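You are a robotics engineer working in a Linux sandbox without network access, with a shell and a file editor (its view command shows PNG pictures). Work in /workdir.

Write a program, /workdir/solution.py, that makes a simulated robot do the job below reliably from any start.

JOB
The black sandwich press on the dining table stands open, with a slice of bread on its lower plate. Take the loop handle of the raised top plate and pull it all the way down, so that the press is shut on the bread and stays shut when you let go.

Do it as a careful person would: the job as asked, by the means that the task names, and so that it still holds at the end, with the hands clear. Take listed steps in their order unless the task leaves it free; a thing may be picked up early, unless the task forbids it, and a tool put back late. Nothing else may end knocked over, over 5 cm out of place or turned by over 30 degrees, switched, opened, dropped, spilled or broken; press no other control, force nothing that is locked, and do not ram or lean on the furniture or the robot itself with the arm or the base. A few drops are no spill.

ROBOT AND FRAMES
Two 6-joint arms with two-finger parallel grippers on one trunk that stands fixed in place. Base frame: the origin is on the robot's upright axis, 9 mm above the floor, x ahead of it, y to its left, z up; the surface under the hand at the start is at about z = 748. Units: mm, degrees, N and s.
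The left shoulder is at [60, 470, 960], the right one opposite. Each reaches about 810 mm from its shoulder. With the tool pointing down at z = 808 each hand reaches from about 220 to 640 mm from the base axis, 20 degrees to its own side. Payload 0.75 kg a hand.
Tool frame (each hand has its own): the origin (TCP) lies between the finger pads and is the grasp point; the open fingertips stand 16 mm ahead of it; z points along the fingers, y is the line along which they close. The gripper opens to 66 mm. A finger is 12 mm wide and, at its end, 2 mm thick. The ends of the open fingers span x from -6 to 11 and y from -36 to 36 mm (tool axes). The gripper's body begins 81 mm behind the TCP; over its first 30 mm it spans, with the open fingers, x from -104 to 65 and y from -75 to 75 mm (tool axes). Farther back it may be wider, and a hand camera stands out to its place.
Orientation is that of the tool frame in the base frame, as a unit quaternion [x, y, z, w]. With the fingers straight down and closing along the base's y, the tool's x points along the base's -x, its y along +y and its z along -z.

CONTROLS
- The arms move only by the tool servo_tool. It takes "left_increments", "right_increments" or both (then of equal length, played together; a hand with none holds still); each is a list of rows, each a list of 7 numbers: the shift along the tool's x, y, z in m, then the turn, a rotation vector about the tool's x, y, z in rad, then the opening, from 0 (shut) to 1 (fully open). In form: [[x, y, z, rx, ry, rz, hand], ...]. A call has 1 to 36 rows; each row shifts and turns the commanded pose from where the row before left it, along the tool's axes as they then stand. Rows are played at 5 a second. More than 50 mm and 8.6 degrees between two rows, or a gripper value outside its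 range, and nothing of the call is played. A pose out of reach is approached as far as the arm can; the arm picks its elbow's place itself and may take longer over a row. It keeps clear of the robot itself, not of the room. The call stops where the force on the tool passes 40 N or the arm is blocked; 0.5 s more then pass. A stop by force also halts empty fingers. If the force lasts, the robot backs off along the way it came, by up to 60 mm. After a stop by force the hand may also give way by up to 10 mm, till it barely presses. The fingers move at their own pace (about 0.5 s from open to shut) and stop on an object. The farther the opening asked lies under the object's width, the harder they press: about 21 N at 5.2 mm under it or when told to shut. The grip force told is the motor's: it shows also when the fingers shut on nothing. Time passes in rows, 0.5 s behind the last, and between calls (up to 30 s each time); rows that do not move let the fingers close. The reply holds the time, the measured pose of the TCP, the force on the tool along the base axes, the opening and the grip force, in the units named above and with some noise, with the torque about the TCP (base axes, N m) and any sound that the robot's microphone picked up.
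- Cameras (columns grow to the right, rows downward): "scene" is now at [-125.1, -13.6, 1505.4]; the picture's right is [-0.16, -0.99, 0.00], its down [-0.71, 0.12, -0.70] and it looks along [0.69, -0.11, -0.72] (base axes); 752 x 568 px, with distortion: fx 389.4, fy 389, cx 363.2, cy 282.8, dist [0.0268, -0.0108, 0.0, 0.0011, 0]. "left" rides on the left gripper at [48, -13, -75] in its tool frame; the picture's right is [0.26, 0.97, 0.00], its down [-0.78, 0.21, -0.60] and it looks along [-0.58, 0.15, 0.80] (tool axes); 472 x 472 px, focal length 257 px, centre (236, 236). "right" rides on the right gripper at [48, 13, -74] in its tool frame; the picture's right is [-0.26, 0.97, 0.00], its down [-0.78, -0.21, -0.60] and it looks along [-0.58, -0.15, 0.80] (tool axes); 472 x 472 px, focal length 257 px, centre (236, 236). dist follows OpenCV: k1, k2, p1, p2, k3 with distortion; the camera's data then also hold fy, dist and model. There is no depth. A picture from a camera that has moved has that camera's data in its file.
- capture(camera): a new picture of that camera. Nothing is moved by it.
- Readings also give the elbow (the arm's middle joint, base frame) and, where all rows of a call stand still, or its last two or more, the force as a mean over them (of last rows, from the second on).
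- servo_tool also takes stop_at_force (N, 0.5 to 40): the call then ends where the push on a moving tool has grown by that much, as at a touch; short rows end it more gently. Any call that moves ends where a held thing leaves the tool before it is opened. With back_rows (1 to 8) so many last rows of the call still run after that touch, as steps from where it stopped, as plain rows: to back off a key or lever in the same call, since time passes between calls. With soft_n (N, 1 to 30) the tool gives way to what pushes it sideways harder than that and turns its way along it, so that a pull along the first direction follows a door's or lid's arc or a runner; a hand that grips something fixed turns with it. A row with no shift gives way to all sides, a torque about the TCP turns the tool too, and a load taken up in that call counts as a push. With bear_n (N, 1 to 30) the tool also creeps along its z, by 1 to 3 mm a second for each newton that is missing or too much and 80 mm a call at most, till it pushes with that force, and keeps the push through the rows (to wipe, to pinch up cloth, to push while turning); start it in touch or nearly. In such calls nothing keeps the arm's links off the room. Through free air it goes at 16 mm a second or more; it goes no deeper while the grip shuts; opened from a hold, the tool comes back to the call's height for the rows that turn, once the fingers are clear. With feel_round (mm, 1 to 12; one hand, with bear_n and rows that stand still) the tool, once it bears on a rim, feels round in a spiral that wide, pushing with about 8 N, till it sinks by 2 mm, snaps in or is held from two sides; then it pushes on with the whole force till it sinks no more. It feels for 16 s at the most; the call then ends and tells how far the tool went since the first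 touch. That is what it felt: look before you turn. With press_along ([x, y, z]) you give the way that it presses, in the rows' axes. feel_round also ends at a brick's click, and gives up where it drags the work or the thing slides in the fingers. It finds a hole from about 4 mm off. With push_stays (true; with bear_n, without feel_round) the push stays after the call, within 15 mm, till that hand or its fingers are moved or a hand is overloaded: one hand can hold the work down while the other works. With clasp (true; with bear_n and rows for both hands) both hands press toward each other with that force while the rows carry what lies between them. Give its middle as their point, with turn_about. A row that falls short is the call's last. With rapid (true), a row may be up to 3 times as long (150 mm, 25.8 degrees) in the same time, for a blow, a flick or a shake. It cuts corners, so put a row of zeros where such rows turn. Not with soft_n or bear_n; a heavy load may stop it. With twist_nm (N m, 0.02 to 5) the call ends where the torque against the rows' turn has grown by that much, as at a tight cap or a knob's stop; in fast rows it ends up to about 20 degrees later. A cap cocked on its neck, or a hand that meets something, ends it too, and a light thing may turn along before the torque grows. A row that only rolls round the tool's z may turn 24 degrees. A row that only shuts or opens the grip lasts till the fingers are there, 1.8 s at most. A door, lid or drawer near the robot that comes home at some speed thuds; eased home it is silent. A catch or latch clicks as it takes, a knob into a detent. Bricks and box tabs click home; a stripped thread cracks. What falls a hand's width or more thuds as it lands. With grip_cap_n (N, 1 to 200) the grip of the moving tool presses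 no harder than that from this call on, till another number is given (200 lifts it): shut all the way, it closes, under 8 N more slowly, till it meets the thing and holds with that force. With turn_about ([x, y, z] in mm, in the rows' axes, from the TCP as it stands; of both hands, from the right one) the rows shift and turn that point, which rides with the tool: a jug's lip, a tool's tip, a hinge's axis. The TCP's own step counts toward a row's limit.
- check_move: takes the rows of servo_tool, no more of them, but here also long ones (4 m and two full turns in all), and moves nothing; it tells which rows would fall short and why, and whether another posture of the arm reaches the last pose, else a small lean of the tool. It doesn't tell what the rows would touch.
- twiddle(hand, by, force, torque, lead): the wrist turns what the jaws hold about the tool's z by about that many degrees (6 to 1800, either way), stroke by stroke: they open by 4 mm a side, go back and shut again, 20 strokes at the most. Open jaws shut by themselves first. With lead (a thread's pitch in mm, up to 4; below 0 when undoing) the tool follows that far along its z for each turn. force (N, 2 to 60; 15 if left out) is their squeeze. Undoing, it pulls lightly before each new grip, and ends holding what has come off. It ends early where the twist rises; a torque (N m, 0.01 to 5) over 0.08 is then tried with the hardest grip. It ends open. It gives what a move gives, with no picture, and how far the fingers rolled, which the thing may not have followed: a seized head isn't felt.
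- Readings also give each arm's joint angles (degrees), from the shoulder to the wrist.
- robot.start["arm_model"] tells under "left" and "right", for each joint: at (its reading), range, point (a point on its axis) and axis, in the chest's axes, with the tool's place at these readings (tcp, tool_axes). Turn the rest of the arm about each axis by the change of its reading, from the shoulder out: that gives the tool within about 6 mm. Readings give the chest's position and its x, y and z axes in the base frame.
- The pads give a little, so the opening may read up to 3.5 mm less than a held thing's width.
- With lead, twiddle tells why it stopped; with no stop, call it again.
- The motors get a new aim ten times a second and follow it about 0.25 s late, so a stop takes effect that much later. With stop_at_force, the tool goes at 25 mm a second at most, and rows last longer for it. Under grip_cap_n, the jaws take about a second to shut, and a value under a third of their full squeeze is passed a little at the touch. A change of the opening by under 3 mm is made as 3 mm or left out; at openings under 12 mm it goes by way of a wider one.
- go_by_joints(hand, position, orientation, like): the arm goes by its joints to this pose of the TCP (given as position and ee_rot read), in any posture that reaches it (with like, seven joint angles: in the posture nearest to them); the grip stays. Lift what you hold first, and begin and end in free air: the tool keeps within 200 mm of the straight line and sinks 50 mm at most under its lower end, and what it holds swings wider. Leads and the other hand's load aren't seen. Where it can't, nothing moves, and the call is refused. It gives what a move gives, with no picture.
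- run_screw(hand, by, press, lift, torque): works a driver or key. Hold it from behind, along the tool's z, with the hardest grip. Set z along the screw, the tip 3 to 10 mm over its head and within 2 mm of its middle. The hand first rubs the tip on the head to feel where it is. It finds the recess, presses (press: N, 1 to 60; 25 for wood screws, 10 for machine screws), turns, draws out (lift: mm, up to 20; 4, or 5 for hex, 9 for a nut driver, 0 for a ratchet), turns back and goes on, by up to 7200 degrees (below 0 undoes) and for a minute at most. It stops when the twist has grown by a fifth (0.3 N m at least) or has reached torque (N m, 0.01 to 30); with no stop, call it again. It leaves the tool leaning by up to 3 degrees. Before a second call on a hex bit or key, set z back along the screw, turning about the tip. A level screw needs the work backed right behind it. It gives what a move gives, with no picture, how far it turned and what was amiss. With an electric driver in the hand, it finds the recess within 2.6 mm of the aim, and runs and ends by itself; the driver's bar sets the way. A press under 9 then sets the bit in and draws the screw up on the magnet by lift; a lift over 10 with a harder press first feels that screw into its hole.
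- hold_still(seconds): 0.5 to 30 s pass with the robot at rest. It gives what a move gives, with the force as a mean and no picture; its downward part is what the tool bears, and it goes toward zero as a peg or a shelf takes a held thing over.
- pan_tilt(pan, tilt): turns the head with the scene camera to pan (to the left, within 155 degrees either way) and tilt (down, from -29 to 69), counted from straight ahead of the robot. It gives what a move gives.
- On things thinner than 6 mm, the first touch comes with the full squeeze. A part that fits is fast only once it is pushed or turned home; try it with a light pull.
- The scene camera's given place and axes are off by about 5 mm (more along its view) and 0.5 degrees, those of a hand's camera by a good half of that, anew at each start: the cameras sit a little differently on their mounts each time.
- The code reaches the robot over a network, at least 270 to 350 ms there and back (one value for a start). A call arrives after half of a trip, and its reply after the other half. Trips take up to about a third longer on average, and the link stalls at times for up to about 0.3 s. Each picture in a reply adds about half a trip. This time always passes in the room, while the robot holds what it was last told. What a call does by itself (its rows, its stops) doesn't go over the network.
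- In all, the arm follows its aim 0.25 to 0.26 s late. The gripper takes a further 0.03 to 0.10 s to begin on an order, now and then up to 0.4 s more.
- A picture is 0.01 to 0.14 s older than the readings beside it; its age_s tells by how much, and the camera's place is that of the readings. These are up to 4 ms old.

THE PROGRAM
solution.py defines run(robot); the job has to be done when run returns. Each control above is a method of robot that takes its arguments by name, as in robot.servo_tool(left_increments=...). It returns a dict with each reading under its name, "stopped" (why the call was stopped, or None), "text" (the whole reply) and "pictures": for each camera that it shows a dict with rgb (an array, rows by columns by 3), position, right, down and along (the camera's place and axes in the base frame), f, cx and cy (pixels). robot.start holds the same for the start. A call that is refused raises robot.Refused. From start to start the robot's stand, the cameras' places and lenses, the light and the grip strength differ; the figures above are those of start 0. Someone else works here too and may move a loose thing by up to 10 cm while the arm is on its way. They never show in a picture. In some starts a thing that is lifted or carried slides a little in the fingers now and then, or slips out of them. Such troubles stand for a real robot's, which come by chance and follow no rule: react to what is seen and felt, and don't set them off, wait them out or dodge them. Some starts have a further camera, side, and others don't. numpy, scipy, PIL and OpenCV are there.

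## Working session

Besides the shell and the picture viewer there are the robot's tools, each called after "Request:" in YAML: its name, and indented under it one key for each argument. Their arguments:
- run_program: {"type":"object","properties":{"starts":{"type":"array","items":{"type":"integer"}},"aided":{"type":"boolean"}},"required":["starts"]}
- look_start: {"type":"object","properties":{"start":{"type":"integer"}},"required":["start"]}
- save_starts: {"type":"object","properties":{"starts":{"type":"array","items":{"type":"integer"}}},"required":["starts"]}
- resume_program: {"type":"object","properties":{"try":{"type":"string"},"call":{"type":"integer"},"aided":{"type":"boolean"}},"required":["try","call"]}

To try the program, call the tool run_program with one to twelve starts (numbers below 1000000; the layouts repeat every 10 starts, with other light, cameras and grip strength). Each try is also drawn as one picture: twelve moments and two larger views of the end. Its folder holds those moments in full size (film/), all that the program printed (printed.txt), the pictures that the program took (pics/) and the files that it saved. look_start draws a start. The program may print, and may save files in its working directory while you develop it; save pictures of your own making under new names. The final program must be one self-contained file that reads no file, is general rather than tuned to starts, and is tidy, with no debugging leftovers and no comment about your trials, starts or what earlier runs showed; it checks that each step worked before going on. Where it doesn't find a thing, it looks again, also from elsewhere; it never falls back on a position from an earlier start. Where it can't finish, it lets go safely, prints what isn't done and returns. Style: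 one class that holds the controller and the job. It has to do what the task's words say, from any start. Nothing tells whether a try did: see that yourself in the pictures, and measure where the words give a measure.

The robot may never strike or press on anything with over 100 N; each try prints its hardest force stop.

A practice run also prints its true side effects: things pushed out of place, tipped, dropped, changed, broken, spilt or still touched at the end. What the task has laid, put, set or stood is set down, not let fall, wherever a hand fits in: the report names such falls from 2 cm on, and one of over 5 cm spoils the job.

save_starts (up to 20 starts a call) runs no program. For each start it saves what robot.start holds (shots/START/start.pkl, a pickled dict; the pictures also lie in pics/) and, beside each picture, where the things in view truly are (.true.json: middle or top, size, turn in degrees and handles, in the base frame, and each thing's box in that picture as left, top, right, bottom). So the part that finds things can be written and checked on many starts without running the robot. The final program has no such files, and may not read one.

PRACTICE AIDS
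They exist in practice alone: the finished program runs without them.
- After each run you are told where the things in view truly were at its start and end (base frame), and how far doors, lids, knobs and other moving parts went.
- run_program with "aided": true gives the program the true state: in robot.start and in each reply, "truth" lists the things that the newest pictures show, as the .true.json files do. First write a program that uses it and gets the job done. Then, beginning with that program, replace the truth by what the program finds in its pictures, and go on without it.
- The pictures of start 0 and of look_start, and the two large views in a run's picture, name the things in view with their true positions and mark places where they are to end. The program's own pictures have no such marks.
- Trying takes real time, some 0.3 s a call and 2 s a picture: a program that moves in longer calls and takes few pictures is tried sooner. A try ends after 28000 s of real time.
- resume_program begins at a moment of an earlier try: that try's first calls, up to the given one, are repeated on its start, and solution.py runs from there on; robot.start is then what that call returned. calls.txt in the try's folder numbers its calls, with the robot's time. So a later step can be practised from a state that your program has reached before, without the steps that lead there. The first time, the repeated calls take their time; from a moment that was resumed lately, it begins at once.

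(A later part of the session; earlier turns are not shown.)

Request:
run_program:
  starts: [30,31,32,33,34,35,36,37,38,39]

```text
start 30: the program ran to its end; ended at 48 s after 30 calls; force stops 0; side effects: none; picture: runs/010_start30/film.png
truly, at the start (base frame, mm): sandwich press plate middle [610.0, -83.0, 954.0], turned to 100.0 degrees (shut 0.0, open 100.0)
truly, at the end (base frame, mm): sandwich press plate middle [425.0, -66.0, 842.0], turned to 0.7 degrees (shut 0.0, open 100.0); sandwich press switch middle [301.0, -165.0, 775.0], turned to -7.0 degrees (shut -7.0, open 7.0); sandwich press middle [447.0, -68.0, 781.0], turned -95.0 degrees
truly, parts that move: sandwich press plate turns from 0 (shut) to 100 (open) degrees: 100 at the start, -0 to 100 on the way, 0.7 at the end; sandwich press switch turns from -7 (shut) to 7 (open) degrees: -7 at the start, -7 to -7 on the way, -7 at the end
2  -5.3 100.2 100. ]
  hand right -14.999999999999998
  approach     t 10.9 r [ 448.4 -129.7 1182. ] lag [2.1 1.8 3.7] F [-6.2, -11.0, -5.6] op 66.0  
  track (array([566.5, -86.5, 817.9,  -5.4, 100.2,  99.9]), array([ 3.7, -0.3, -0.8, -0.4,  0.3,  0.2]), 'm0.96 n158 b0.98 s1.3')
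  approach     t 13.2 r [ 529.8 -109.9 1154.9] lag [3.7 0.2 2.9] F [-11.8, -10.9, -5.0] op 66.0  
  track (array([565.9, -85.8, 818. ,  -5.5, 100.2,  99.9]), array([ 3.6, -0.3, -0.6, -0.3,  0.4,  0.1]), 'm0.95 n175 b1.00 s1.3')
  approach     t 15.3 r [ 590.9  -99.1 1130.5] lag [ 3.  -0.2  3. ] F [-13.3, -12.0, -5.0] op 66.0  
  track (array([565. , -84.7, 818.2,  -5.7, 100.1,  99.9]), array([ 3. , -0.6, -1.6, -0.8,  0.7,  0.2]), 'm0.85 n166 b0.96 s1.3')
  approach     t 18.0 r [ 637.2  -87.  1112.9] lag [ 1.2 -2.6  2.7] F [-16.6, -13.7, -5.3] op 53.1  
  take_handle  t 19.3 r [ 637.2  -86.8 1109.9] lag [ 1.2 -2.8  5.7] F [-19.5, -16.8, -0.1] op 18.8  
  pull_down    t 22.5 r [ 514.5  -76.5 1107.8] lag [-6.8  0.5  2.6] F [10.4, 9.7, 7.2] op 17.5  
  pull_down    t 25.8 r [ 396.6  -66.3 1045. ] lag [-5.6  2.7  7.7] F [4.2, 4.4, 1.8] op 16.2  
  pull_down    t 29.0 r [316.  -59.7 948.7] lag [-9.2  5.3  1.2] F [7.0, 1.1, 0.8] op 15.5  
  pull_down    t 32.1 r [280.3 -56.6 830.5] lag [-8.8  6.4  1.2] F [3.7, -1.2, 2.8] op 14.9  
  press_home   t 33.1 r [280.  -56.4 826.6] lag [-8.5  6.2  1.1] F [3.8, -1.2, 3.6] op 14.5  
  press_home   t 34.1 r [279.6 -56.5 822.3] lag [-8.1  6.3  1.4] F [1.1, -4.3, 4.1] op 14.5  
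  press_home   t 35.2 r [279.5 -56.5 819.1] lag [-8.   6.3  0.6] F [1.3, -3.4, 5.4] op 14.5  
  press_home   t 36.2 r [279.6 -56.4 816.8] lag [-8.1  6.2 -1.1] F [-0.1, -4.9, 9.1] op 14.5  
  press_home   t 37.3 r [279.6 -56.3 814.3] lag [-8.1  6.1 -2.6] F [-1.1, -7.0, 11.2] op 14.5  
  press_home   t 38.3 r [279.8 -56.1 812.1] lag [-8.3  5.9 -4.4] F [-2.0, -7.6, 12.8] op 14.5  
  press_home   t 39.4 r [279.5 -56.2 811.5] lag [-8.   6.  -7.8] F [-0.9, -8.9, 14.5] op 14.5  
  let_go       t 40.4 r [279.3 -56.2 811.2] lag [0.2 0.  0.3] F [-3.0, 8.2, 2.5] op 14.5  
  let_go       t 42.5 r [279.1 -56.2 811.1] lag [0.4 0.  0.4] F [-1.1, -3.2, -0.3] op 46.5  
  let_go       t 44.5 r [250.3 -72.8 862. ] lag [-2.4  1.5 10.1] F [5.7, 13.0, -8.0] op 46.5  
  let_go       t 46.4 r [195.4 -98.8 964.1] lag [-1.6  1.7 11.9] F [1.5, 1.1, -9.7] op 66.0  
  check [567.2 -84.9 815.6  -5.7   1.8 100.7] sc 237 m0.84 ['114/118', '54/97', '106/111']
Done: the press is shut and the hands are clear.

start 31: the program ran to its end; ended at 69 s after 47 calls; force stops 0; side effects: none; picture: runs/010_start31/film.png
truly, at the start (base frame, mm): sandwich press plate middle [633.0, -129.0, 954.0], turned to 100.0 degrees (shut 0.0, open 100.0)
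truly, at the end (base frame, mm): sandwich press plate middle [447.0, -114.0, 843.0], turned to 0.7 degrees (shut 0.0, open 100.0); sandwich press middle [470.0, -116.0, 782.0], turned -94.0 degrees
truly, parts that move: sandwich press plate turns from 0 (shut) to 100 (open) degrees: 100 at the start, -0 to 100 on the way, 0.7 at the end; sandwich press switch turns from -7 (shut) to 7 (open) degrees: -7 at the start, -7 to -7 on the way, -7 at the end
3] op 65.9  
  found [ 581.4 -128.8  815.2   -4.5  100.2   99. ]
  hand right -14.999999999999998
  approach     t 33.1 r [ 456.  -175.2 1185.2] lag [3.4 2.5 4.4] F [-9.3, -10.0, -8.3] op 65.9  
  track (array([ 582.1, -132.7,  814.7,   -4.6,  100.4,   98.9]), array([-0.3,  3. , -3.1,  1. , -2.3, -0.3]), 'm0.91 n125 b0.99 s1.8')
  approach     t 35.6 r [ 549.9 -158.1 1147.5] lag [ 2.8 -0.3  3.7] F [-14.0, -10.3, -5.7] op 65.9  
  track (array([ 585.2, -138.9,  814.5,   -4.8,  100.7,   98.9]), array([ 0.6,  2.2, -2.6,  2.3, -3.5,  0.3]), 'm0.76 n125 b1.00 s1.9')
  approach     t 37.8 r [ 613.7 -157.6 1123. ] lag [3.3 0.9 4.2] F [-17.0, -11.6, -5.7] op 65.9  
  track (array([ 587.8, -141.7,  815. ,   -5.1,  100.8,   98.9]), array([ 1. ,  1.6, -2. ,  2. , -1.8,  1. ]), 'm0.77 n148 b0.90 s1.3')
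  approach     t 40.6 r [ 666.  -148.  1105.6] lag [1.1 0.4 4.9] F [-20.5, -14.1, -6.2] op 53.0  
  take_handle  t 41.9 r [ 666.3 -147.6 1105.3] lag [ 0.8 -0.   5.2] F [-11.4, -8.0, -0.6] op 18.6  
  pull_down    t 45.1 r [ 541.6 -134.9 1103.9] lag [-5.1 -1.4  1.6] F [12.3, 11.6, 8.7] op 18.1  
  pull_down    t 48.4 r [ 421.8 -123.7 1042.8] lag [-2.1 -1.3  6.1] F [5.9, 10.4, 3.3] op 16.8  
  pull_down    t 51.7 r [ 340.4 -119.1  945.1] lag [-5.1  2.4  1.7] F [3.7, 3.2, 3.1] op 16.0  
  pull_down    t 54.8 r [ 307.1 -116.5  829. ] lag [-7.2  3.7 -0. ] F [3.1, 2.5, 2.2] op 15.5  
  press_home   t 55.8 r [ 306.8 -116.9  823.9] lag [-6.9  4.1  1.1] F [1.7, 2.7, 3.7] op 15.4  
  press_home   t 56.9 r [ 306.8 -116.8  820.3] lag [-6.9  4.   0.7] F [-0.8, 0.5, 5.8] op 15.4  
  press_home   t 58.0 r [ 306.9 -116.8  818. ] lag [-7.  4. -1.] F [0.3, -2.4, 8.6] op 15.4  
  press_home   t 59.0 r [ 307.2 -116.9  815.5] lag [-7.3  4.1 -2.5] F [-2.1, -4.1, 11.4] op 15.4  
  press_home   t 60.1 r [ 307.4 -117.   813.1] lag [-7.5  4.2 -4.1] F [-1.0, -3.9, 12.5] op 15.2  
  press_home   t 61.1 r [ 307.9 -116.2  812. ] lag [-8.   3.4 -7. ] F [-5.4, -10.1, 17.9] op 15.2  
  let_go       t 62.2 r [ 307.8 -115.9  811.7] lag [ 0.1 -0.3  0.3] F [-5.0, -2.3, 4.1] op 15.0  
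  let_go       t 63.5 r [ 310.  -119.   810.8] lag [-2.1  2.8  1.2] F [-2.4, -2.1, 3.2] op 46.1  
  let_go       t 65.5 r [ 281.6 -134.3  861.2] lag [-5.1  2.7 11.4] F [7.0, 12.0, -7.5] op 46.1  
  let_go       t 67.4 r [ 224.8 -160.8  961.9] lag [-2.3  2.9 14.6] F [1.0, -1.3, -10.5] op 65.9  
  check [ 587.  -134.4  812.7   -5.3    0.8   99.4] sc 206 m0.96 ['137/144', '76/79']
Done: the press is shut and the hands are clear.

start 32: the program ran to its end; ended at 52 s after 34 calls; force stops 0; side effects: none; picture: runs/010_start32/film.png
truly, at the start (base frame, mm): sandwich press plate middle [658.0, -152.0, 955.0], turned to 100.0 degrees (shut 0.0, open 100.0)
truly, at the end (base frame, mm): sandwich press plate middle [471.0, -137.0, 844.0], turned to 0.7 degrees (shut 0.0, open 100.0); sandwich press switch middle [350.0, -240.0, 777.0], turned to -7.0 degrees (shut -7.0, open 7.0); sandwich press middle [494.0, -139.0, 783.0], turned -94.0 degrees
truly, parts that move: sandwich press plate turns from 0 (shut) to 100 (open) degrees: 100 at the start, -0 to 100 on the way, 0.7 at the end; sandwich press switch turns from -7 (shut) to 7 (open) degrees: -7 at the start, -7 to -7 on the way, -7 at the end
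 array([ 1.7, -0.5,  1.3,  1.1,  0.2,  3.2]), 'm0.82 n156 b1.00 s1.3')
  approach     t 15.5 r [ 633.  -153.8 1140.4] lag [ 2.2 -0.   5.1] F [-17.9, -12.9, -6.5] op 66.1  
  track (array([ 607.1, -142.6,  833.3,   -5. ,  100.4,   98.1]), array([ 1.3, -1.6, -0.1,  0.4,  0.2,  1.7]), 'm0.85 n173 b0.96 s0.9')
  approach     t 18.0 r [ 679.  -145.6 1123.6] lag [ 2.4 -1.8  4.8] F [-23.8, -17.1, -8.5] op 52.9  
  take_handle  t 19.4 r [ 680.2 -144.8 1118.8] lag [ 1.2 -2.6  9.6] F [-5.8, -3.9, -0.3] op 18.4  
  pull_down    t 22.7 r [ 557.1 -131.5 1114.6] lag [-3.8 -4.3  7.1] F [13.8, 13.3, 6.7] op 16.9  
  pull_down    t 26.0 r [ 440.3 -119.5 1053. ] lag [-2.2 -5.7 12.3] F [9.0, 13.9, 1.2] op 15.7  
  pull_down    t 29.2 r [ 357.9 -116.8  958. ] lag [-3.  -0.5  6.1] F [8.7, 11.0, -1.2] op 14.6  
  pull_down    t 32.3 r [ 318.1 -114.   846. ] lag [1.8 0.3 1.6] F [-4.1, -0.7, 3.7] op 13.3  
  press_home   t 33.4 r [ 317.3 -113.9  842.5] lag [2.6 0.2 1.1] F [-3.4, 0.6, 4.9] op 13.3  
  press_home   t 34.4 r [ 316.6 -113.8  837.8] lag [3.3 0.1 1.8] F [-5.0, -1.1, 4.9] op 13.3  
  press_home   t 35.5 r [ 316.1 -113.7  833.6] lag [3.8 0.  2. ] F [-5.4, -0.4, 4.9] op 13.3  
  press_home   t 36.6 r [ 315.7 -113.9  828.7] lag [4.2 0.2 2.9] F [-7.4, 0.5, 5.7] op 13.3  
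  press_home   t 37.7 r [ 315.2 -113.4  824.8] lag [ 4.7 -0.3  2.8] F [-7.4, -1.3, 4.5] op 13.1  
  press_home   t 38.7 r [ 315.  -113.2  820.8] lag [ 4.9 -0.5  2.8] F [-8.4, -0.1, 5.1] op 13.1  
  press_home   t 39.8 r [ 315.2 -113.   817.4] lag [ 4.7 -0.7  2.2] F [-8.8, -0.2, 7.4] op 13.1  
  press_home   t 40.9 r [ 315.  -112.5  815.4] lag [ 4.9 -1.2  0.2] F [-10.7, -2.7, 9.0] op 13.1  
  press_home   t 42.0 r [ 315.  -112.2  812.8] lag [ 4.9 -1.5 -1.2] F [-11.6, -3.3, 12.8] op 13.1  
  press_home   t 43.0 r [ 314.8 -112.   809.6] lag [ 5.1 -1.7 -2. ] F [-13.4, -5.7, 14.4] op 13.1  
  press_home   t 44.1 r [ 315.  -111.6  808.7] lag [ 4.9 -2.1 -5.1] F [-14.8, -8.3, 18.9] op 13.1  
  let_go       t 45.2 r [ 314.9 -111.6  808.7] lag [0.1 0.  0. ] F [-4.8, -6.6, 9.3] op 13.0  
  let_go       t 46.6 r [ 315.9 -112.6  808.8] lag [-0.9  1.  -0.1] F [-2.6, -1.9, 3.9] op 46.1  
  let_go       t 48.7 r [ 285.2 -124.6  858.9] lag [-1.7  1.1 11.2] F [6.0, 12.2, -6.8] op 46.1  
  let_go       t 50.5 r [ 230.7 -146.1  961.4] lag [-1.1  2.3 13.9] F [1.3, -0.3, -9.9] op 66.1  
  check [ 602.3 -141.5  830.4   -4.4    0.8   98.5] sc 239 m0.96 ['113/118', '82/86', '52/54']
Done: the press is shut and the hands are clear.

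start 33: the program ran to its end; ended at 51 s after 33 calls; force stops 0; side effects: none; picture: runs/010_start33/film.png
truly, at the start (base frame, mm): sandwich press plate middle [613.0, -62.0, 963.0], turned to 100.0 degrees (shut 0.0, open 100.0); fruit bowl middle [540.0, 457.0, 941.0], turned -57.0 degrees
truly, at the end (base frame, mm): sandwich press plate middle [422.0, -57.0, 852.0], turned to 0.7 degrees (shut 0.0, open 100.0); sandwich press switch middle [307.0, -166.0, 785.0], turned to -7.0 degrees (shut -7.0, open 7.0); sandwich press middle [445.0, -57.0, 791.0], turned -90.0 degrees; fruit bowl middle [540.0, 457.0, 941.0], turned -57.0 degrees
truly, parts that move: sandwich press plate turns from 0 (shut) to 100 (open) degrees: 100 at the start, -0 to 100 on the way, 0.7 at the end; sandwich press switch turns from -7 (shut) to 7 (open) degrees: -7 at the start, -7 to -7 on the way, -7 at the end
5 b0.87 s3.3')
  approach     t 13.0 r [ 528.7 -113.8 1170.7] lag [1.2 1.5 4. ] F [-13.0, -12.4, -6.4] op 66.0  
  track (array([560.9, -69.9, 840. ,  -0.9, 100. ,  97.7]), array([-4.7, -2.6,  3.5, -1. ,  1.6, -0.2]), 'm0.64 n113 b0.88 s2.4')
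  approach     t 15.2 r [ 584.   -83.7 1145.3] lag [1.7 0.3 4. ] F [-15.8, -16.1, -7.6] op 66.0  
  track (array([560.4, -65.3, 838.3,  -0.7,  99.6,  97.9]), array([-5.4, -3.6,  1.3, -1.4,  1.9, -1.8]), 'm0.64 n114 b0.79 s2.5')
  approach     t 18.0 r [ 627.5  -59.7 1124. ] lag [ 0.7 -2.1  5.2] F [-22.0, -19.9, -9.0] op 53.0  
  take_handle  t 19.3 r [ 628.2  -60.1 1124.8] lag [ 0.  -1.7  4.4] F [-9.8, -6.2, -1.3] op 19.1  
  pull_down    t 22.6 r [ 504.8  -55.  1122.1] lag [-3.5 -4.5  0.1] F [11.1, 12.8, 11.1] op 17.8  
  pull_down    t 25.9 r [ 385.5  -49.6 1057.2] lag [ 1.7 -7.5  8.3] F [4.6, 13.9, 5.8] op 16.5  
  pull_down    t 29.1 r [307.2 -54.9 963.4] lag [-2.3 -0.2  1.7] F [4.2, 8.4, 2.5] op 15.6  
  pull_down    t 32.2 r [268.9 -54.5 848.2] lag [1.5 0.8 1.7] F [2.9, 6.8, 3.8] op 14.5  
  press_home   t 33.4 r [268.3 -54.3 841.7] lag [2.1 0.6 4.2] F [-1.7, 2.6, 4.3] op 14.5  
  press_home   t 34.5 r [267.7 -54.2 838.3] lag [2.7 0.5 3.6] F [-1.0, 3.7, 4.6] op 14.5  
  press_home   t 35.5 r [267.3 -54.1 834.4] lag [3.1 0.4 3.5] F [-2.0, 5.9, 4.2] op 14.5  
  press_home   t 36.6 r [266.9 -53.9 830.6] lag [3.5 0.2 3.3] F [-2.9, 2.9, 3.7] op 14.5  
  press_home   t 37.6 r [266.8 -54.  827.1] lag [3.6 0.3 2.8] F [-5.8, -1.2, 6.8] op 14.3  
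  press_home   t 38.7 r [266.9 -53.1 824.8] lag [ 3.5 -0.6  1.1] F [-5.0, -0.9, 7.9] op 14.3  
  press_home   t 39.7 r [266.7 -53.  822.8] lag [ 3.7 -0.7 -0.9] F [-6.4, -1.8, 10.9] op 14.3  
  press_home   t 40.8 r [266.7 -52.7 820.8] lag [ 3.7 -1.  -2.9] F [-6.6, -1.8, 12.4] op 14.3  
  press_home   t 41.9 r [267.  -52.5 818.8] lag [ 3.4 -1.2 -4.9] F [-9.1, -10.7, 17.0] op 14.3  
  press_home   t 43.0 r [267.1 -51.4 818.1] lag [ 3.3 -2.3 -8.2] F [-11.2, -11.2, 19.9] op 14.3  
  let_go       t 44.0 r [266.9 -51.6 817.8] lag [0.2 0.2 0.3] F [0.3, -6.8, 2.7] op 14.3  
  let_go       t 45.2 r [266.9 -52.9 816.7] lag [0.2 1.5 1.4] F [-2.3, -5.3, 3.4] op 46.2  
  let_go       t 47.3 r [240.7 -78.4 865.4] lag [-2.8  2.3 11.3] F [4.2, 13.3, -6.7] op 46.2  
  let_go       t 49.1 r [ 190.8 -120.   966.2] lag [-3.1  1.4 10.9] F [1.8, 3.9, -6.4] op 66.0  
  check [554.9 -63.6 834.7   0.2   1.3  99.3] sc 166 m0.83 ['77/101', '55/60', '62/73']
Done: the press is shut and the hands are clear.

start 34: the program ran to its end; ended at 48 s after 31 calls; force stops 0; side effects: none; picture: runs/010_start34/film.png
truly, at the start (base frame, mm): sandwich press plate middle [696.0, 596.0, 968.0], turned to 100.0 degrees (shut 0.0, open 100.0); sandwich press switch middle [405.0, 463.0, 790.0], turned to -7.0 degrees (shut -7.0, open 7.0); slice of bread middle [516.0, 582.0, 827.0]; thick envelope middle [298.0, -810.0, 885.0], turned 85.0 degrees; thick envelope middle [300.0, -807.0, 877.0], turned 96.0 degrees; thick envelope middle [293.0, -797.0, 861.0], turned 99.0 degrees; sandwich press middle [534.0, 583.0, 795.0], turned -86.0 degrees; thick envelope middle [294.0, -807.0, 865.0], turned 105.0 degrees; thick envelope middle [300.0, -822.0, 881.0], turned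 86.0 degrees; thick envelope middle [312.0, -812.0, 869.0], turned 84.0 degrees
truly, at the end (base frame, mm): sandwich press plate middle [509.0, 581.0, 856.0], turned to 0.7 degrees (shut 0.0, open 100.0); sandwich press switch middle [405.0, 461.0, 790.0], turned to -7.0 degrees (shut -7.0, open 7.0); sandwich press middle [531.0, 583.0, 795.0], turned -85.0 degrees; thick envelope middle [298.0, -810.0, 885.0], turned 85.0 degrees; thick envelope middle [300.0, -807.0, 877.0], turned 96.0 degrees; thick envelope middle [293.0, -797.0, 861.0], turned 99.0 degrees; thick envelope middle [294.0, -807.0, 865.0], turned 105.0 degrees; thick envelope middle [300.0, -822.0, 881.0], turned 86.0 degrees; thick envelope middle [312.0, -812.0, 869.0], turned 84.0 degrees
truly, parts that move: sandwich press plate turns from 0 (shut) to 100 (open) degrees: 100 at the start, -0 to 100 on the way, 0.7 at the end; sandwich press switch turns from -7 (shut) to 7 (open) degrees: -7 at the start, -7 to -7 on the way, -7 at the end
2.4] F [-1.4, -2.3, 4.4] op 66.0  
  track (array([659.5, 602.4, 826.7,   5. ,  99.8, 100.7]), array([ 4.3,  3.3,  1. , -0.5,  2.4, -2.8]), 'm0.93 n125 b1.00 s2.3')
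  approach     t 13.3 l [ 621.3  598.9 1157.9] lag [ 3.1 -0.6  3.7] F [-13.5, -5.0, -5.0] op 66.0  
  track (array([655.2, 596.3, 824.7,   4.7, 100. , 100.5]), array([ 3. ,  2. , -2.4, -2. , -2.9, -2.1]), 'm0.70 n140 b0.83 s2.0')
  approach     t 15.4 l [ 678.5  592.7 1137.1] lag [ 1.9 -0.2  4.3] F [-16.3, -4.3, -3.8] op 66.0  
  track (array([653.1, 591.8, 823.9,   4.5, 100.1, 100.5]), array([ 3.6,  1.3, -1.2, -1.2, -2.4, -1.4]), 'm0.79 n160 b0.79 s1.7')
  approach     t 17.9 l [ 725.   597.  1118.9] lag [ 0.4 -1.8  3.6] F [-21.8, -4.5, -8.3] op 53.0  
  take_handle  t 19.1 l [ 726.   597.1 1120.9] lag [-0.6 -1.9  1.6] F [-20.3, -3.2, -0.1] op 18.8  
  pull_down    t 22.4 l [ 597.1  588.3 1115.9] lag [-2.2 -2.9  0. ] F [10.3, 4.4, 5.5] op 17.2  
  pull_down    t 25.6 l [ 478.1  579.8 1049.9] lag [-0.8 -3.5  8. ] F [11.5, 5.7, 2.2] op 15.8  
  pull_down    t 28.8 l [393.3 570.8 948.3] lag [-0.8 -1.1  6.2] F [18.3, 5.2, -5.0] op 15.6  
  pull_down    t 31.8 l [358.5 565.7 839.3] lag [-1.7  1.4 -3.8] F [1.6, -0.5, 2.4] op 15.5  
  press_home   t 32.8 l [358.6 565.5 836. ] lag [-1.8  1.6 -4.5] F [-0.4, -0.7, 6.3] op 15.4  
  press_home   t 33.8 l [358.4 565.5 832.6] lag [-1.6  1.6 -5.1] F [-4.1, -1.5, 9.0] op 15.4  
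  press_home   t 34.8 l [358.6 565.2 828.5] lag [-1.8  1.9 -5. ] F [-5.6, -2.6, 10.5] op 15.4  
  press_home   t 35.8 l [360.1 566.  825.8] lag [-3.3  1.1 -6.3] F [-5.9, -1.1, 11.8] op 14.9  
  press_home   t 36.8 l [361.7 566.6 823.4] lag [-4.9  0.5 -7.9] F [-6.6, -0.8, 12.6] op 14.3  
  press_home   t 37.8 l [363.4 567.  821.1] lag [-6.6  0.1 -9.6] F [-5.2, -0.6, 10.8] op 13.7  
  press_home   t 38.8 l [364.6 567.5 819.3] lag [ -7.8  -0.4 -11.8] F [-6.4, -1.9, 10.5] op 13.3  
  press_home   t 39.8 l [365.2 567.6 818.4] lag [ -8.4  -0.5 -14.9] F [-10.0, -2.9, 15.1] op 13.8  
  let_go       t 40.9 l [364.1 567.9 817.6] lag [ 1.1 -0.3  0.8] F [-4.2, -3.4, 1.4] op 13.1  
  let_go       t 42.5 l [364.4 568.4 817.7] lag [ 0.8 -0.8  0.7] F [0.8, -0.2, -1.9] op 46.7  
  let_go       t 44.7 l [334.5 562.1 877.2] lag [ 0.1 -0.6  3.9] F [8.1, 3.3, -6.9] op 46.7  
  let_go       t 46.5 l [280.5 553.  982.8] lag [ 1.7 -1.9  5.7] F [2.1, -0.5, -8.6] op 65.8  
  check [652.1 592.2 823.7   5.1   1.6 101.1] sc 295 m0.92 ['134/137', '106/122', '76/86']
Done: the press is shut and the hands are clear.

start 35: the program ran to its end; ended at 51 s after 33 calls; force stops 0; side effects: none; picture: runs/010_start35/film.png
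truly, at the start (base frame, mm): sandwich press plate middle [601.0, -549.0, 962.0], turned to 100.0 degrees (shut 0.0, open 100.0); sandwich press switch middle [319.0, -399.0, 784.0], turned to -7.0 degrees (shut -7.0, open 7.0); slice of bread middle [480.0, -414.0, 821.0]; sandwich press middle [492.0, -428.0, 790.0], turned -138.0 degrees
truly, at the end (base frame, mm): sandwich press plate middle [474.0, -400.0, 851.0], turned to 0.7 degrees (shut 0.0, open 100.0); sandwich press middle [488.0, -417.0, 790.0], turned -141.0 degrees
truly, parts that move: sandwich press plate turns from 0 (shut) to 100 (open) degrees: 100 at the start, 0 to 100 on the way, 0.7 at the end; sandwich press switch turns from -7 (shut) to 7 (open) degrees: -7 at the start, -7 to -7 on the way, -7 at the end
F [-13.6, -1.2, -6.2] op 66.0  
  track (array([ 568.4, -521.8,  834. ,  -48.8,  100.6,   98.5]), array([-2.8, -0.3,  0.3,  0.2, -0.6,  3.6]), 'm0.76 n137 b0.96 s1.4')
  approach     t 15.2 r [ 580.2 -550.1 1144.2] lag [ 1.6 -1.9  1.6] F [-14.4, 1.2, -5.3] op 66.0  
  track (array([ 569.9, -520.5,  835. ,  -48.8,  100.3,   98.5]), array([-3.5, -0. , -0.7,  0.4,  1.4,  1.3]), 'm0.83 n154 b0.90 s1.4')
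  approach     t 17.8 r [ 617.8 -572.8 1123.8] lag [ 2.2 -0.9  3.7] F [-17.4, 1.6, -3.9] op 53.0  
  take_handle  t 19.1 r [ 619.2 -573.5 1120.2] lag [ 0.8 -0.2  7.3] F [-11.9, -0.9, 0.2] op 18.4  
  pull_down    t 22.3 r [ 538.9 -488.4 1119.2] lag [-3.3 12.6  5. ] F [11.2, -5.4, 5.0] op 17.2  
  pull_down    t 25.6 r [ 463.4 -391.9 1063.3] lag [-3.5  3.9  4.2] F [9.2, -0.8, -1.3] op 16.0  
  pull_down    t 28.8 r [ 408.4 -325.6  969.6] lag [-3.   1.1 -3.6] F [4.5, 1.3, 3.1] op 15.8  
  pull_down    t 32.0 r [ 384.9 -295.   851.9] lag [-2.1 -2.5 -2.6] F [2.5, 4.7, 4.3] op 14.6  
  press_home   t 33.0 r [ 384.5 -294.5  848.1] lag [-1.7 -3.  -2.8] F [0.3, 4.6, 3.8] op 14.6  
  press_home   t 34.1 r [ 384.4 -294.2  843.2] lag [-1.6 -3.3 -1.9] F [-1.7, 4.6, 4.9] op 14.6  
  press_home   t 35.1 r [ 384.3 -293.6  840.8] lag [-1.5 -3.9 -3.5] F [1.6, 6.0, 3.8] op 14.5  
  press_home   t 36.2 r [ 384.4 -293.4  836.9] lag [-1.6 -4.1 -3.6] F [-0.3, 6.2, 4.1] op 14.5  
  press_home   t 37.3 r [ 384.2 -293.1  832.7] lag [-1.4 -4.4 -3.4] F [0.5, 6.3, 4.5] op 14.5  
  press_home   t 38.3 r [ 384.3 -292.7  829.9] lag [-1.5 -4.8 -4.6] F [-1.1, 6.3, 6.4] op 14.5  
  press_home   t 39.4 r [ 384.3 -292.6  826.5] lag [-1.5 -4.9 -5.2] F [-3.1, 5.4, 8.4] op 14.5  
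  press_home   t 40.5 r [ 384.5 -292.5  823.9] lag [-1.7 -5.  -6.6] F [-6.1, 4.0, 12.0] op 14.5  
  press_home   t 41.5 r [ 384.6 -292.2  821.4] lag [-1.8 -5.3 -8.1] F [-6.9, 3.0, 13.8] op 14.5  
  press_home   t 42.5 r [ 385.7 -291.7  820. ] lag [ -2.9  -5.8 -10.7] F [-12.6, 0.7, 21.2] op 14.5  
  let_go       t 43.7 r [ 384.6 -292.2  820.5] lag [ 1.1  0.5 -0.5] F [-8.4, -5.4, 2.7] op 14.3  
  let_go       t 45.0 r [ 385.8 -292.4  821.4] lag [-0.1  0.7 -1.4] F [-5.0, -6.5, 3.0] op 46.2  
  let_go       t 47.0 r [ 353.6 -282.6  872.5] lag [-1.3  1.5  8.1] F [5.8, 4.0, -8.9] op 46.2  
  let_go       t 48.9 r [ 296.1 -265.6  974.3] lag [-0.9  2.7 10.2] F [1.1, -0.4, -11.0] op 66.0  
  check [ 574.7 -512.2  833.2  -51.2    0.    99.1] sc 240 m0.91 ['92/104', '103/115', '62/62']
Done: the press is shut and the hands are clear.

start 36: the program ran to its end; ended at 52 s after 31 calls; force stops 0; side effects: none; picture: runs/010_start36/film.png
truly, at the start (base frame, mm): sandwich press plate middle [686.0, 195.0, 955.0], turned to 100.0 degrees (shut 0.0, open 100.0)
truly, at the end (base frame, mm): sandwich press plate middle [498.0, 188.0, 844.0], turned to 0.8 degrees (shut 0.0, open 100.0); sandwich press switch middle [388.0, 74.0, 777.0], turned to -7.0 degrees (shut -7.0, open 7.0); sandwich press middle [521.0, 189.0, 782.0], turned -88.0 degrees
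truly, parts that move: sandwich press plate turns from 0 (shut) to 100 (open) degrees: 100 at the start, -0 to 100 on the way, 0.8 at the end; sandwich press switch turns from -7 (shut) to 7 (open) degrees: -7 at the start, -7 to -7 on the way, -7 at the end
23.8  224.6 1187.4] lag [ 2.1 -1.8  1.6] F [-10.3, 7.3, -5.4] op 66.0  
  track (array([648.4, 179. , 811.4,   1.4, 100.1, 100.5]), array([ 1.7, -0.9, -1.4,  0.9, -1.5, -2. ]), 'm0.65 n103 b0.72 s1.4')
  approach     t 13.8 l [ 615.5  197.4 1146.4] lag [1.7 0.3 2.9] F [-14.6, 7.1, -3.9] op 66.0  
  track (array([651.3, 178.9, 810.7,   1.5, 100.1, 100.6]), array([ 3.3, -0.6,  0.1,  1.2,  0.2, -0.2]), 'm0.68 n121 b0.79 s1.3')
  approach     t 16.1 l [ 677.1  187.3 1125.1] lag [2.3 2.1 3.2] F [-18.1, 10.8, -6.3] op 66.0  
  track (array([652.5, 183.3, 811.1,   1.7, 100.1, 100.6]), array([3.5, 0.2, 1.6, 0.9, 2.2, 0.8]), 'm0.87 n157 b0.86 s1.6')
  approach     t 18.9 l [ 726.7  186.9 1107.7] lag [0.6 1.5 3.6] F [-26.2, 13.6, -7.9] op 53.0  
  take_handle  t 20.4 l [ 728.   186.2 1102.7] lag [-0.7  2.2  8.6] F [-28.1, 16.7, -2.4] op 16.2  
  pull_down    t 23.6 l [ 602.1  184.2 1098.1] lag [-6.2 -2.3  7.7] F [15.3, -7.8, 4.3] op 14.8  
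  pull_down    t 26.9 l [ 486.2  182.8 1038.2] lag [-8.2 -5.1  9.6] F [7.9, -2.0, 1.6] op 13.6  
  pull_down    t 30.2 l [399.7 182.7 941.1] lag [-6.9 -8.2  3.2] F [10.1, 0.7, -1.9] op 13.3  
  pull_down    t 33.3 l [360.  180.2 825.5] lag [-2.9 -7.3 -0.2] F [-1.0, 4.8, 1.7] op 12.6  
  press_home   t 34.4 l [359.5 180.2 820.3] lag [-2.4 -7.3  1. ] F [-1.3, 4.0, 3.9] op 12.4  
  press_home   t 35.6 l [359.4 179.9 815.3] lag [-2.3 -7.   2. ] F [-2.6, 4.7, 4.3] op 12.2  
  press_home   t 36.7 l [359.2 179.8 811.7] lag [-2.1 -6.9  1.6] F [-2.8, 5.4, 4.4] op 12.2  
  press_home   t 37.7 l [359.3 179.6 808.4] lag [-2.2 -6.7  0.9] F [-4.0, 5.3, 5.4] op 12.2  
  press_home   t 38.9 l [359.4 179.  806.1] lag [-2.3 -6.1 -0.8] F [-5.3, 7.2, 7.2] op 12.2  
  press_home   t 40.0 l [359.7 178.9 803.7] lag [-2.6 -6.  -2.4] F [-6.2, 8.9, 10.9] op 12.2  
  press_home   t 41.2 l [359.8 178.6 800.1] lag [-2.7 -5.7 -2.8] F [-11.7, 14.9, 16.2] op 12.4  
  press_home   t 42.5 l [360.6 177.4 798.8] lag [-3.5 -4.5 -5.5] F [-10.9, 18.6, 15.5] op 12.1  
  let_go       t 43.6 l [360.1 177.4 798.3] lag [0.5 0.  0.5] F [-3.8, 3.4, 5.3] op 11.9  
  let_go       t 45.9 l [360.2 177.3 798.3] lag [0.4 0.1 0.5] F [-0.6, -1.6, 0.7] op 45.7  
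  let_go       t 48.0 l [331.6 192.9 851.8] lag [-1.7 -1.9  8.4] F [8.0, -8.7, -7.1] op 45.7  
  let_go       t 49.9 l [276.1 217.2 954.9] lag [ 1.  -2.8 10.5] F [2.5, -1.1, -7.8] op 65.8  
  check [651.8 184.4 809.4   1.7   1.1 100.9] sc 185 m0.77 ['98/116', '57/60', '79/128']
Done: the press is shut and the hands are clear.

start 37: the program ran to its end; ended at 43 s after 28 calls; force stops 0; side effects: none; picture: runs/010_start37/film.png
truly, at the start (base frame, mm): sandwich press plate middle [608.0, -130.0, 966.0], turned to 81.7 degrees (shut 0.0, open 100.0); sandwich press switch middle [356.0, -247.0, 780.0], turned to -7.0 degrees (shut -7.0, open 7.0); fruit bowl middle [544.0, 383.0, 935.0], turned -53.0 degrees
truly, at the end (base frame, mm): sandwich press plate middle [465.0, -135.0, 847.0], turned to 0.7 degrees (shut 0.0, open 100.0); sandwich press switch middle [356.0, -250.0, 780.0], turned to -7.0 degrees (shut -7.0, open 7.0); sandwich press middle [488.0, -134.0, 786.0], turned -87.0 degrees; fruit bowl middle [544.0, 383.0, 935.0], turned -53.0 degrees
truly, parts that move: sandwich press plate turns from 0 (shut) to 100 (open) degrees: 81.7 at the start, -0 to 81.8 on the way, 0.7 at the end; sandwich press switch turns from -7 (shut) to 7 (open) degrees: -7 at the start, -7 to -7 on the way, -7 at the end
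000002
  approach     t  8.8 r [ 387.7 -176.1 1223.6] lag [ 3.6  0.9 -0.9] F [-3.3, -4.4, 0.9] op 66.0  
  track (array([ 597.3, -127.9,  821.7,    1.8,   82.3,  100.2]), array([ 3.7, -0.4, -0.5,  2. , -1.3,  1. ]), 'm0.97 n185 b0.98 s1.7')
  approach     t 11.3 r [ 478.  -156.7 1177.7] lag [4.3 1.7 0.3] F [-10.9, -8.6, -5.8] op 66.0  
  track (array([ 601.3, -126.9,  821.3,    1.7,   82.5,  100.3]), array([ 3.8, -0.3, -0.5,  1.9, -0.1,  1.1]), 'm0.96 n203 b0.96 s1.6')
  approach     t 13.5 r [ 538.6 -136.5 1146.7] lag [ 3.9 -0.1  1.3] F [-12.3, -9.7, -4.8] op 66.0  
  track (array([ 602.3, -128.6,  822.6,    1.6,   82.4,  100.3]), array([ 3.8,  0. , -1. ,  0.5, -0.9,  1.7]), 'm0.81 n174 b0.92 s1.5')
  approach     t 16.1 r [ 581.1 -129.4 1122.5] lag [3.2 0.5 3.8] F [-15.2, -10.5, -5.2] op 53.0  
  take_handle  t 17.3 r [ 582.3 -129.2 1122. ] lag [2.  0.3 4.3] F [-10.0, -7.7, 0.8] op 18.2  
  pull_down    t 20.6 r [ 461.7 -131.4 1074.6] lag [-5.7 -0.1  7.4] F [9.5, 6.4, 4.1] op 16.8  
  pull_down    t 23.8 r [ 362.9 -134.1  974. ] lag [-3.3  0.6 14.6] F [12.3, 15.8, 0.6] op 15.4  
  pull_down    t 27.2 r [ 314.3 -138.4  864.5] lag [-5.1  4.2 -2.3] F [4.4, -1.0, 1.9] op 14.9  
  pull_down    t 28.4 r [ 310.7 -138.5  840.7] lag [-4.6  4.3 -1.2] F [0.0, -2.5, 2.8] op 14.9  
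  press_home   t 29.5 r [ 310.1 -138.5  836.2] lag [-4.   4.3 -0.7] F [0.0, -0.9, 3.8] op 14.6  
  press_home   t 30.5 r [ 309.3 -138.7  831.7] lag [-3.2  4.5 -0.2] F [1.0, -0.7, 4.3] op 14.6  
  press_home   t 31.6 r [ 309.2 -138.7  826.6] lag [-3.1  4.5  0.9] F [-0.5, -3.3, 5.7] op 14.6  
  press_home   t 32.6 r [ 309.  -138.6  824. ] lag [-2.9  4.4 -0.5] F [-2.2, -3.2, 7.5] op 14.6  
  press_home   t 33.7 r [ 308.9 -138.8  822. ] lag [-2.8  4.6 -2.5] F [-3.3, -4.7, 11.4] op 14.6  
  press_home   t 34.7 r [ 308.8 -138.6  818.3] lag [-2.7  4.4 -2.8] F [-6.0, -6.8, 12.8] op 14.6  
  press_home   t 35.8 r [ 308.7 -138.6  817. ] lag [-2.6  4.4 -5.5] F [-7.7, -10.1, 18.6] op 14.4  
  let_go       t 37.0 r [ 308.6 -138.6  816.9] lag [0.1 0.  0.1] F [-2.4, 6.8, 7.7] op 14.4  
  let_go       t 38.3 r [ 310.  -140.   816.6] lag [-1.3  1.4  0.4] F [0.7, 4.0, 3.6] op 46.6  
  let_go       t 40.3 r [ 280.  -154.6  869. ] lag [-1.2  0.6  9.4] F [7.0, 11.0, -8.1] op 46.6  
  let_go       t 42.1 r [ 229.4 -182.8  972.6] lag [-1.9  2.5 11. ] F [1.8, 1.3, -9.5] op 66.0  
  check [ 609.8 -118.6  827.     2.7   -0.3   99.9] sc 146 m0.91 ['119/122', '39/52']
Done: the press is shut and the hands are clear.

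start 38: the program ran to its end; ended at 48 s after 30 calls; force stops 0; side effects: none; picture: runs/010_start38/film.png
truly, at the start (base frame, mm): sandwich press plate middle [623.0, -891.0, 971.0], turned to 100.0 degrees (shut 0.0, open 100.0); sandwich press switch middle [323.0, -781.0, 793.0], turned to -7.0 degrees (shut -7.0, open 7.0)
truly, at the end (base frame, mm): sandwich press plate middle [479.0, -768.0, 860.0], turned to 0.7 degrees (shut 0.0, open 100.0); sandwich press switch middle [321.0, -777.0, 793.0], turned to -7.0 degrees (shut -7.0, open 7.0); sandwich press middle [496.0, -783.0, 799.0], turned -131.0 degrees
truly, parts that move: sandwich press plate turns from 0 (shut) to 100 (open) degrees: 100 at the start, -0 to 100 on the way, 0.7 at the end; sandwich press switch turns from -7 (shut) to 7 (open) degrees: -7 at the start, -7 to -7 on the way, -7 at the end
0.4 r [ 495.7 -785.5 1193.5] lag [ 1.  -4.1  5.5] F [-10.7, 8.1, -7.6] op 65.9  
  track (array([ 594.8, -856.9,  829.1,  -40.4,  100.1,  100.5]), array([-0.7,  2.1,  1. ,  0.3,  1. ,  2.4]), 'm0.90 n144 b1.00 s1.2')
  approach     t 12.8 r [ 565.2 -838.4 1171.7] lag [ 0.1 -3.   4.6] F [-15.9, 12.5, -10.5] op 65.9  
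  track (array([ 595.3, -854.4,  830. ,  -40.2,  100.2,  100.5]), array([-0.8,  1.5,  1.4,  0.1,  1.2,  0.9]), 'm0.85 n164 b0.99 s0.9')
  approach     t 15.0 r [ 613.9 -874.7 1144.1] lag [-0.8  0.6  6.1] F [-22.1, 16.7, -10.0] op 65.9  
  track (array([ 596.6, -852. ,  830.4,  -40.2,  100.2,  100.5]), array([-1.4,  1.7, -0.3,  0.6,  1.4,  0.7]), 'm0.90 n183 b0.95 s0.9')
  approach     t 17.6 r [ 652.  -896.6 1127.8] lag [-0.3  0.3  5.2] F [-28.3, 18.9, -11.8] op 53.1  
  take_handle  t 18.9 r [ 652.3 -897.3 1124.4] lag [-0.6  1.   8.6] F [-31.3, 20.7, -6.9] op 17.6  
  pull_down    t 22.1 r [ 556.1 -817.9 1122. ] lag [-2.1  4.4  2.8] F [13.5, -11.9, 10.5] op 16.4  
  pull_down    t 25.4 r [ 463.5 -743.6 1059.8] lag [0.4 6.4 7. ] F [8.7, -11.0, 5.0] op 15.0  
  pull_down    t 28.6 r [ 398.2 -688.4  954.5] lag [0.7 6.3 8.7] F [14.0, -14.4, -6.4] op 14.3  
  pull_down    t 31.8 r [ 372.  -661.9  847.6] lag [-0.4  3.  -3.4] F [1.5, -2.5, 4.4] op 14.0  
  press_home   t 32.8 r [ 371.6 -661.6  843.3] lag [ 0.   2.7 -3.1] F [1.9, -2.4, 5.1] op 14.0  
  press_home   t 33.9 r [ 371.5 -661.1  839.7] lag [ 0.1  2.2 -3.5] F [0.7, -2.4, 4.9] op 14.0  
  press_home   t 35.0 r [ 371.4 -660.8  835.6] lag [ 0.2  1.9 -3.4] F [-0.2, -2.6, 5.5] op 13.9  
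  press_home   t 36.0 r [ 371.5 -661.   832. ] lag [ 0.1  2.1 -3.8] F [-3.6, -1.0, 9.7] op 13.9  
  press_home   t 37.1 r [ 371.9 -660.8  829.2] lag [-0.3  1.9 -5. ] F [-3.0, 1.4, 11.9] op 13.9  
  press_home   t 38.1 r [ 372.  -661.   826.5] lag [-0.4  2.1 -6.3] F [-6.2, 3.0, 18.7] op 13.9  
  press_home   t 39.3 r [ 373.1 -661.4  824.8] lag [-1.5  2.5 -8.6] F [-7.6, 4.9, 21.0] op 13.4  
  let_go       t 40.3 r [ 372.7 -660.8  824.9] lag [ 0.4 -0.6 -0.1] F [-7.1, 4.6, 1.1] op 13.4  
  let_go       t 42.4 r [ 373.2 -660.8  825.2] lag [-0.1 -0.6 -0.4] F [3.1, -0.1, 1.7] op 46.3  
  let_go       t 44.5 r [ 348.8 -645.9  883. ] lag [-1.7  1.7  4.5] F [12.0, -5.6, -4.1] op 46.3  
  let_go       t 46.3 r [ 301.9 -614.3  986.4] lag [ 0.6 -0.5  8.5] F [1.3, 0.1, -10.2] op 65.9  
  check [ 590.8 -859.   828.1  -40.5    1.2  101.1] sc 218 m0.86 ['110/118', '74/96', '63/74']
Done: the press is shut and the hands are clear.

start 39: the program ran to its end; ended at 48 s after 30 calls; force stops 0; side effects: none; picture: runs/010_start39/film.png
truly, at the start (base frame, mm): sandwich press plate middle [635.0, 182.0, 955.0], turned to 100.0 degrees (shut 0.0, open 100.0)
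truly, at the end (base frame, mm): sandwich press plate middle [448.0, 164.0, 844.0], turned to 0.7 degrees (shut 0.0, open 100.0); sandwich press middle [471.0, 166.0, 783.0], turned -85.0 degrees
truly, parts that move: sandwich press plate turns from 0 (shut) to 100 (open) degrees: 100 at the start, -0 to 100 on the way, 0.7 at the end; sandwich press switch turns from -7 (shut) to 7 (open) degrees: -7 at the start, -7 to -7 on the way, -7 at the end
5.8   6.1 100.2  99.5]
  hand left 12.000000000000002
  approach     t 11.1 l [ 462.5  205.7 1186. ] lag [ 1.3 -1.3 -2.2] F [-3.1, -0.3, 5.4] op 65.9  
  track (array([581.9, 175.7, 818.9,   6. , 100.3,  99.3]), array([-1.4,  0.7, -0.9,  0.1,  0.2,  1.1]), 'm0.69 n108 b0.84 s0.8')
  approach     t 13.4 l [ 544.4  195.7 1148.9] lag [ 3.3 -1.9  3.3] F [-13.2, 8.9, -5.0] op 65.9  
  track (array([582.2, 175.3, 818.5,   5.9, 100.3,  99.3]), array([-1.1, -0.1, -0.4,  0.2, -0.2, -0.3]), 'm0.69 n129 b0.84 s0.4')
  approach     t 15.7 l [ 606.4  185.9 1129.4] lag [ 3.8 -0.8  3. ] F [-15.9, 9.4, -4.9] op 65.9  
  track (array([582.5, 173.6, 818.9,   6. , 100.2,  99.3]), array([-1. , -0.5,  0.3, -0.1, -0.8,  0.4]), 'm0.81 n159 b0.85 s0.5')
  approach     t 18.4 l [ 655.4  178.1 1110.2] lag [2.3 0.2 4.2] F [-17.9, 12.0, -3.9] op 52.9  
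  take_handle  t 19.7 l [ 656.8  177.3 1114.7] lag [ 0.9  1.  -0.3] F [-3.7, 1.0, 1.5] op 18.1  
  pull_down    t 22.9 l [ 530.4  162.8 1109.9] lag [-3.4  2.4 -0.4] F [11.6, -9.1, 7.2] op 17.0  
  pull_down    t 26.1 l [ 412.   149.7 1044. ] lag [-1.2  2.7  8.3] F [7.7, -11.2, 1.9] op 15.8  
  pull_down    t 29.5 l [330.3 145.8 950.8] lag [-3.4 -2.8 -0.8] F [4.4, -2.9, 2.5] op 15.5  
  pull_down    t 32.5 l [293.9 142.9 833.4] lag [-2.1 -4.2 -1.2] F [-0.9, -2.0, 3.3] op 14.5  
  press_home   t 33.6 l [293.2 142.9 828.8] lag [-1.4 -4.2 -0.6] F [0.3, -0.1, 3.8] op 14.5  
  press_home   t 34.7 l [292.9 143.  824.6] lag [-1.1 -4.3 -0.4] F [-1.9, -0.1, 4.8] op 14.5  
  press_home   t 35.8 l [292.5 142.8 820.6] lag [-0.7 -4.1 -0.4] F [-4.8, 1.6, 7.3] op 14.5  
  press_home   t 36.9 l [292.4 143.  817.6] lag [-0.6 -4.3 -1.4] F [-5.7, 4.0, 9.8] op 14.3  
  press_home   t 37.9 l [292.5 143.  815. ] lag [-0.7 -4.3 -2.8] F [-6.7, 4.9, 12.5] op 14.3  
  press_home   t 39.0 l [292.3 142.9 812.4] lag [-0.5 -4.2 -4.2] F [-8.3, 5.7, 14.6] op 14.3  
  press_home   t 40.1 l [293.1 142.4 810.6] lag [-1.3 -3.7 -6.4] F [-12.5, 11.2, 19.6] op 14.3  
  let_go       t 41.1 l [293.  142.3 810.5] lag [0.1 0.1 0.1] F [-4.0, -6.7, 6.2] op 14.1  
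  let_go       t 42.4 l [294.3 143.6 810.2] lag [-1.2 -1.2  0.4] F [0.9, -6.4, 1.9] op 46.0  
  let_go       t 44.4 l [262.9 156.3 863.2] lag [-1.5 -2.6  8.8] F [7.1, -13.4, -8.0] op 46.0  
  let_go       t 46.2 l [208.2 177.2 965.6] lag [-1.1 -4.1 11.6] F [1.4, -1.2, -10.8] op 65.9  
  check [572.7 174.2 817.2   4.8   2.4  99.7] sc 232 m0.90 ['111/132', '46/48', '96/102']
Done: the press is shut and the hands are clear.
```

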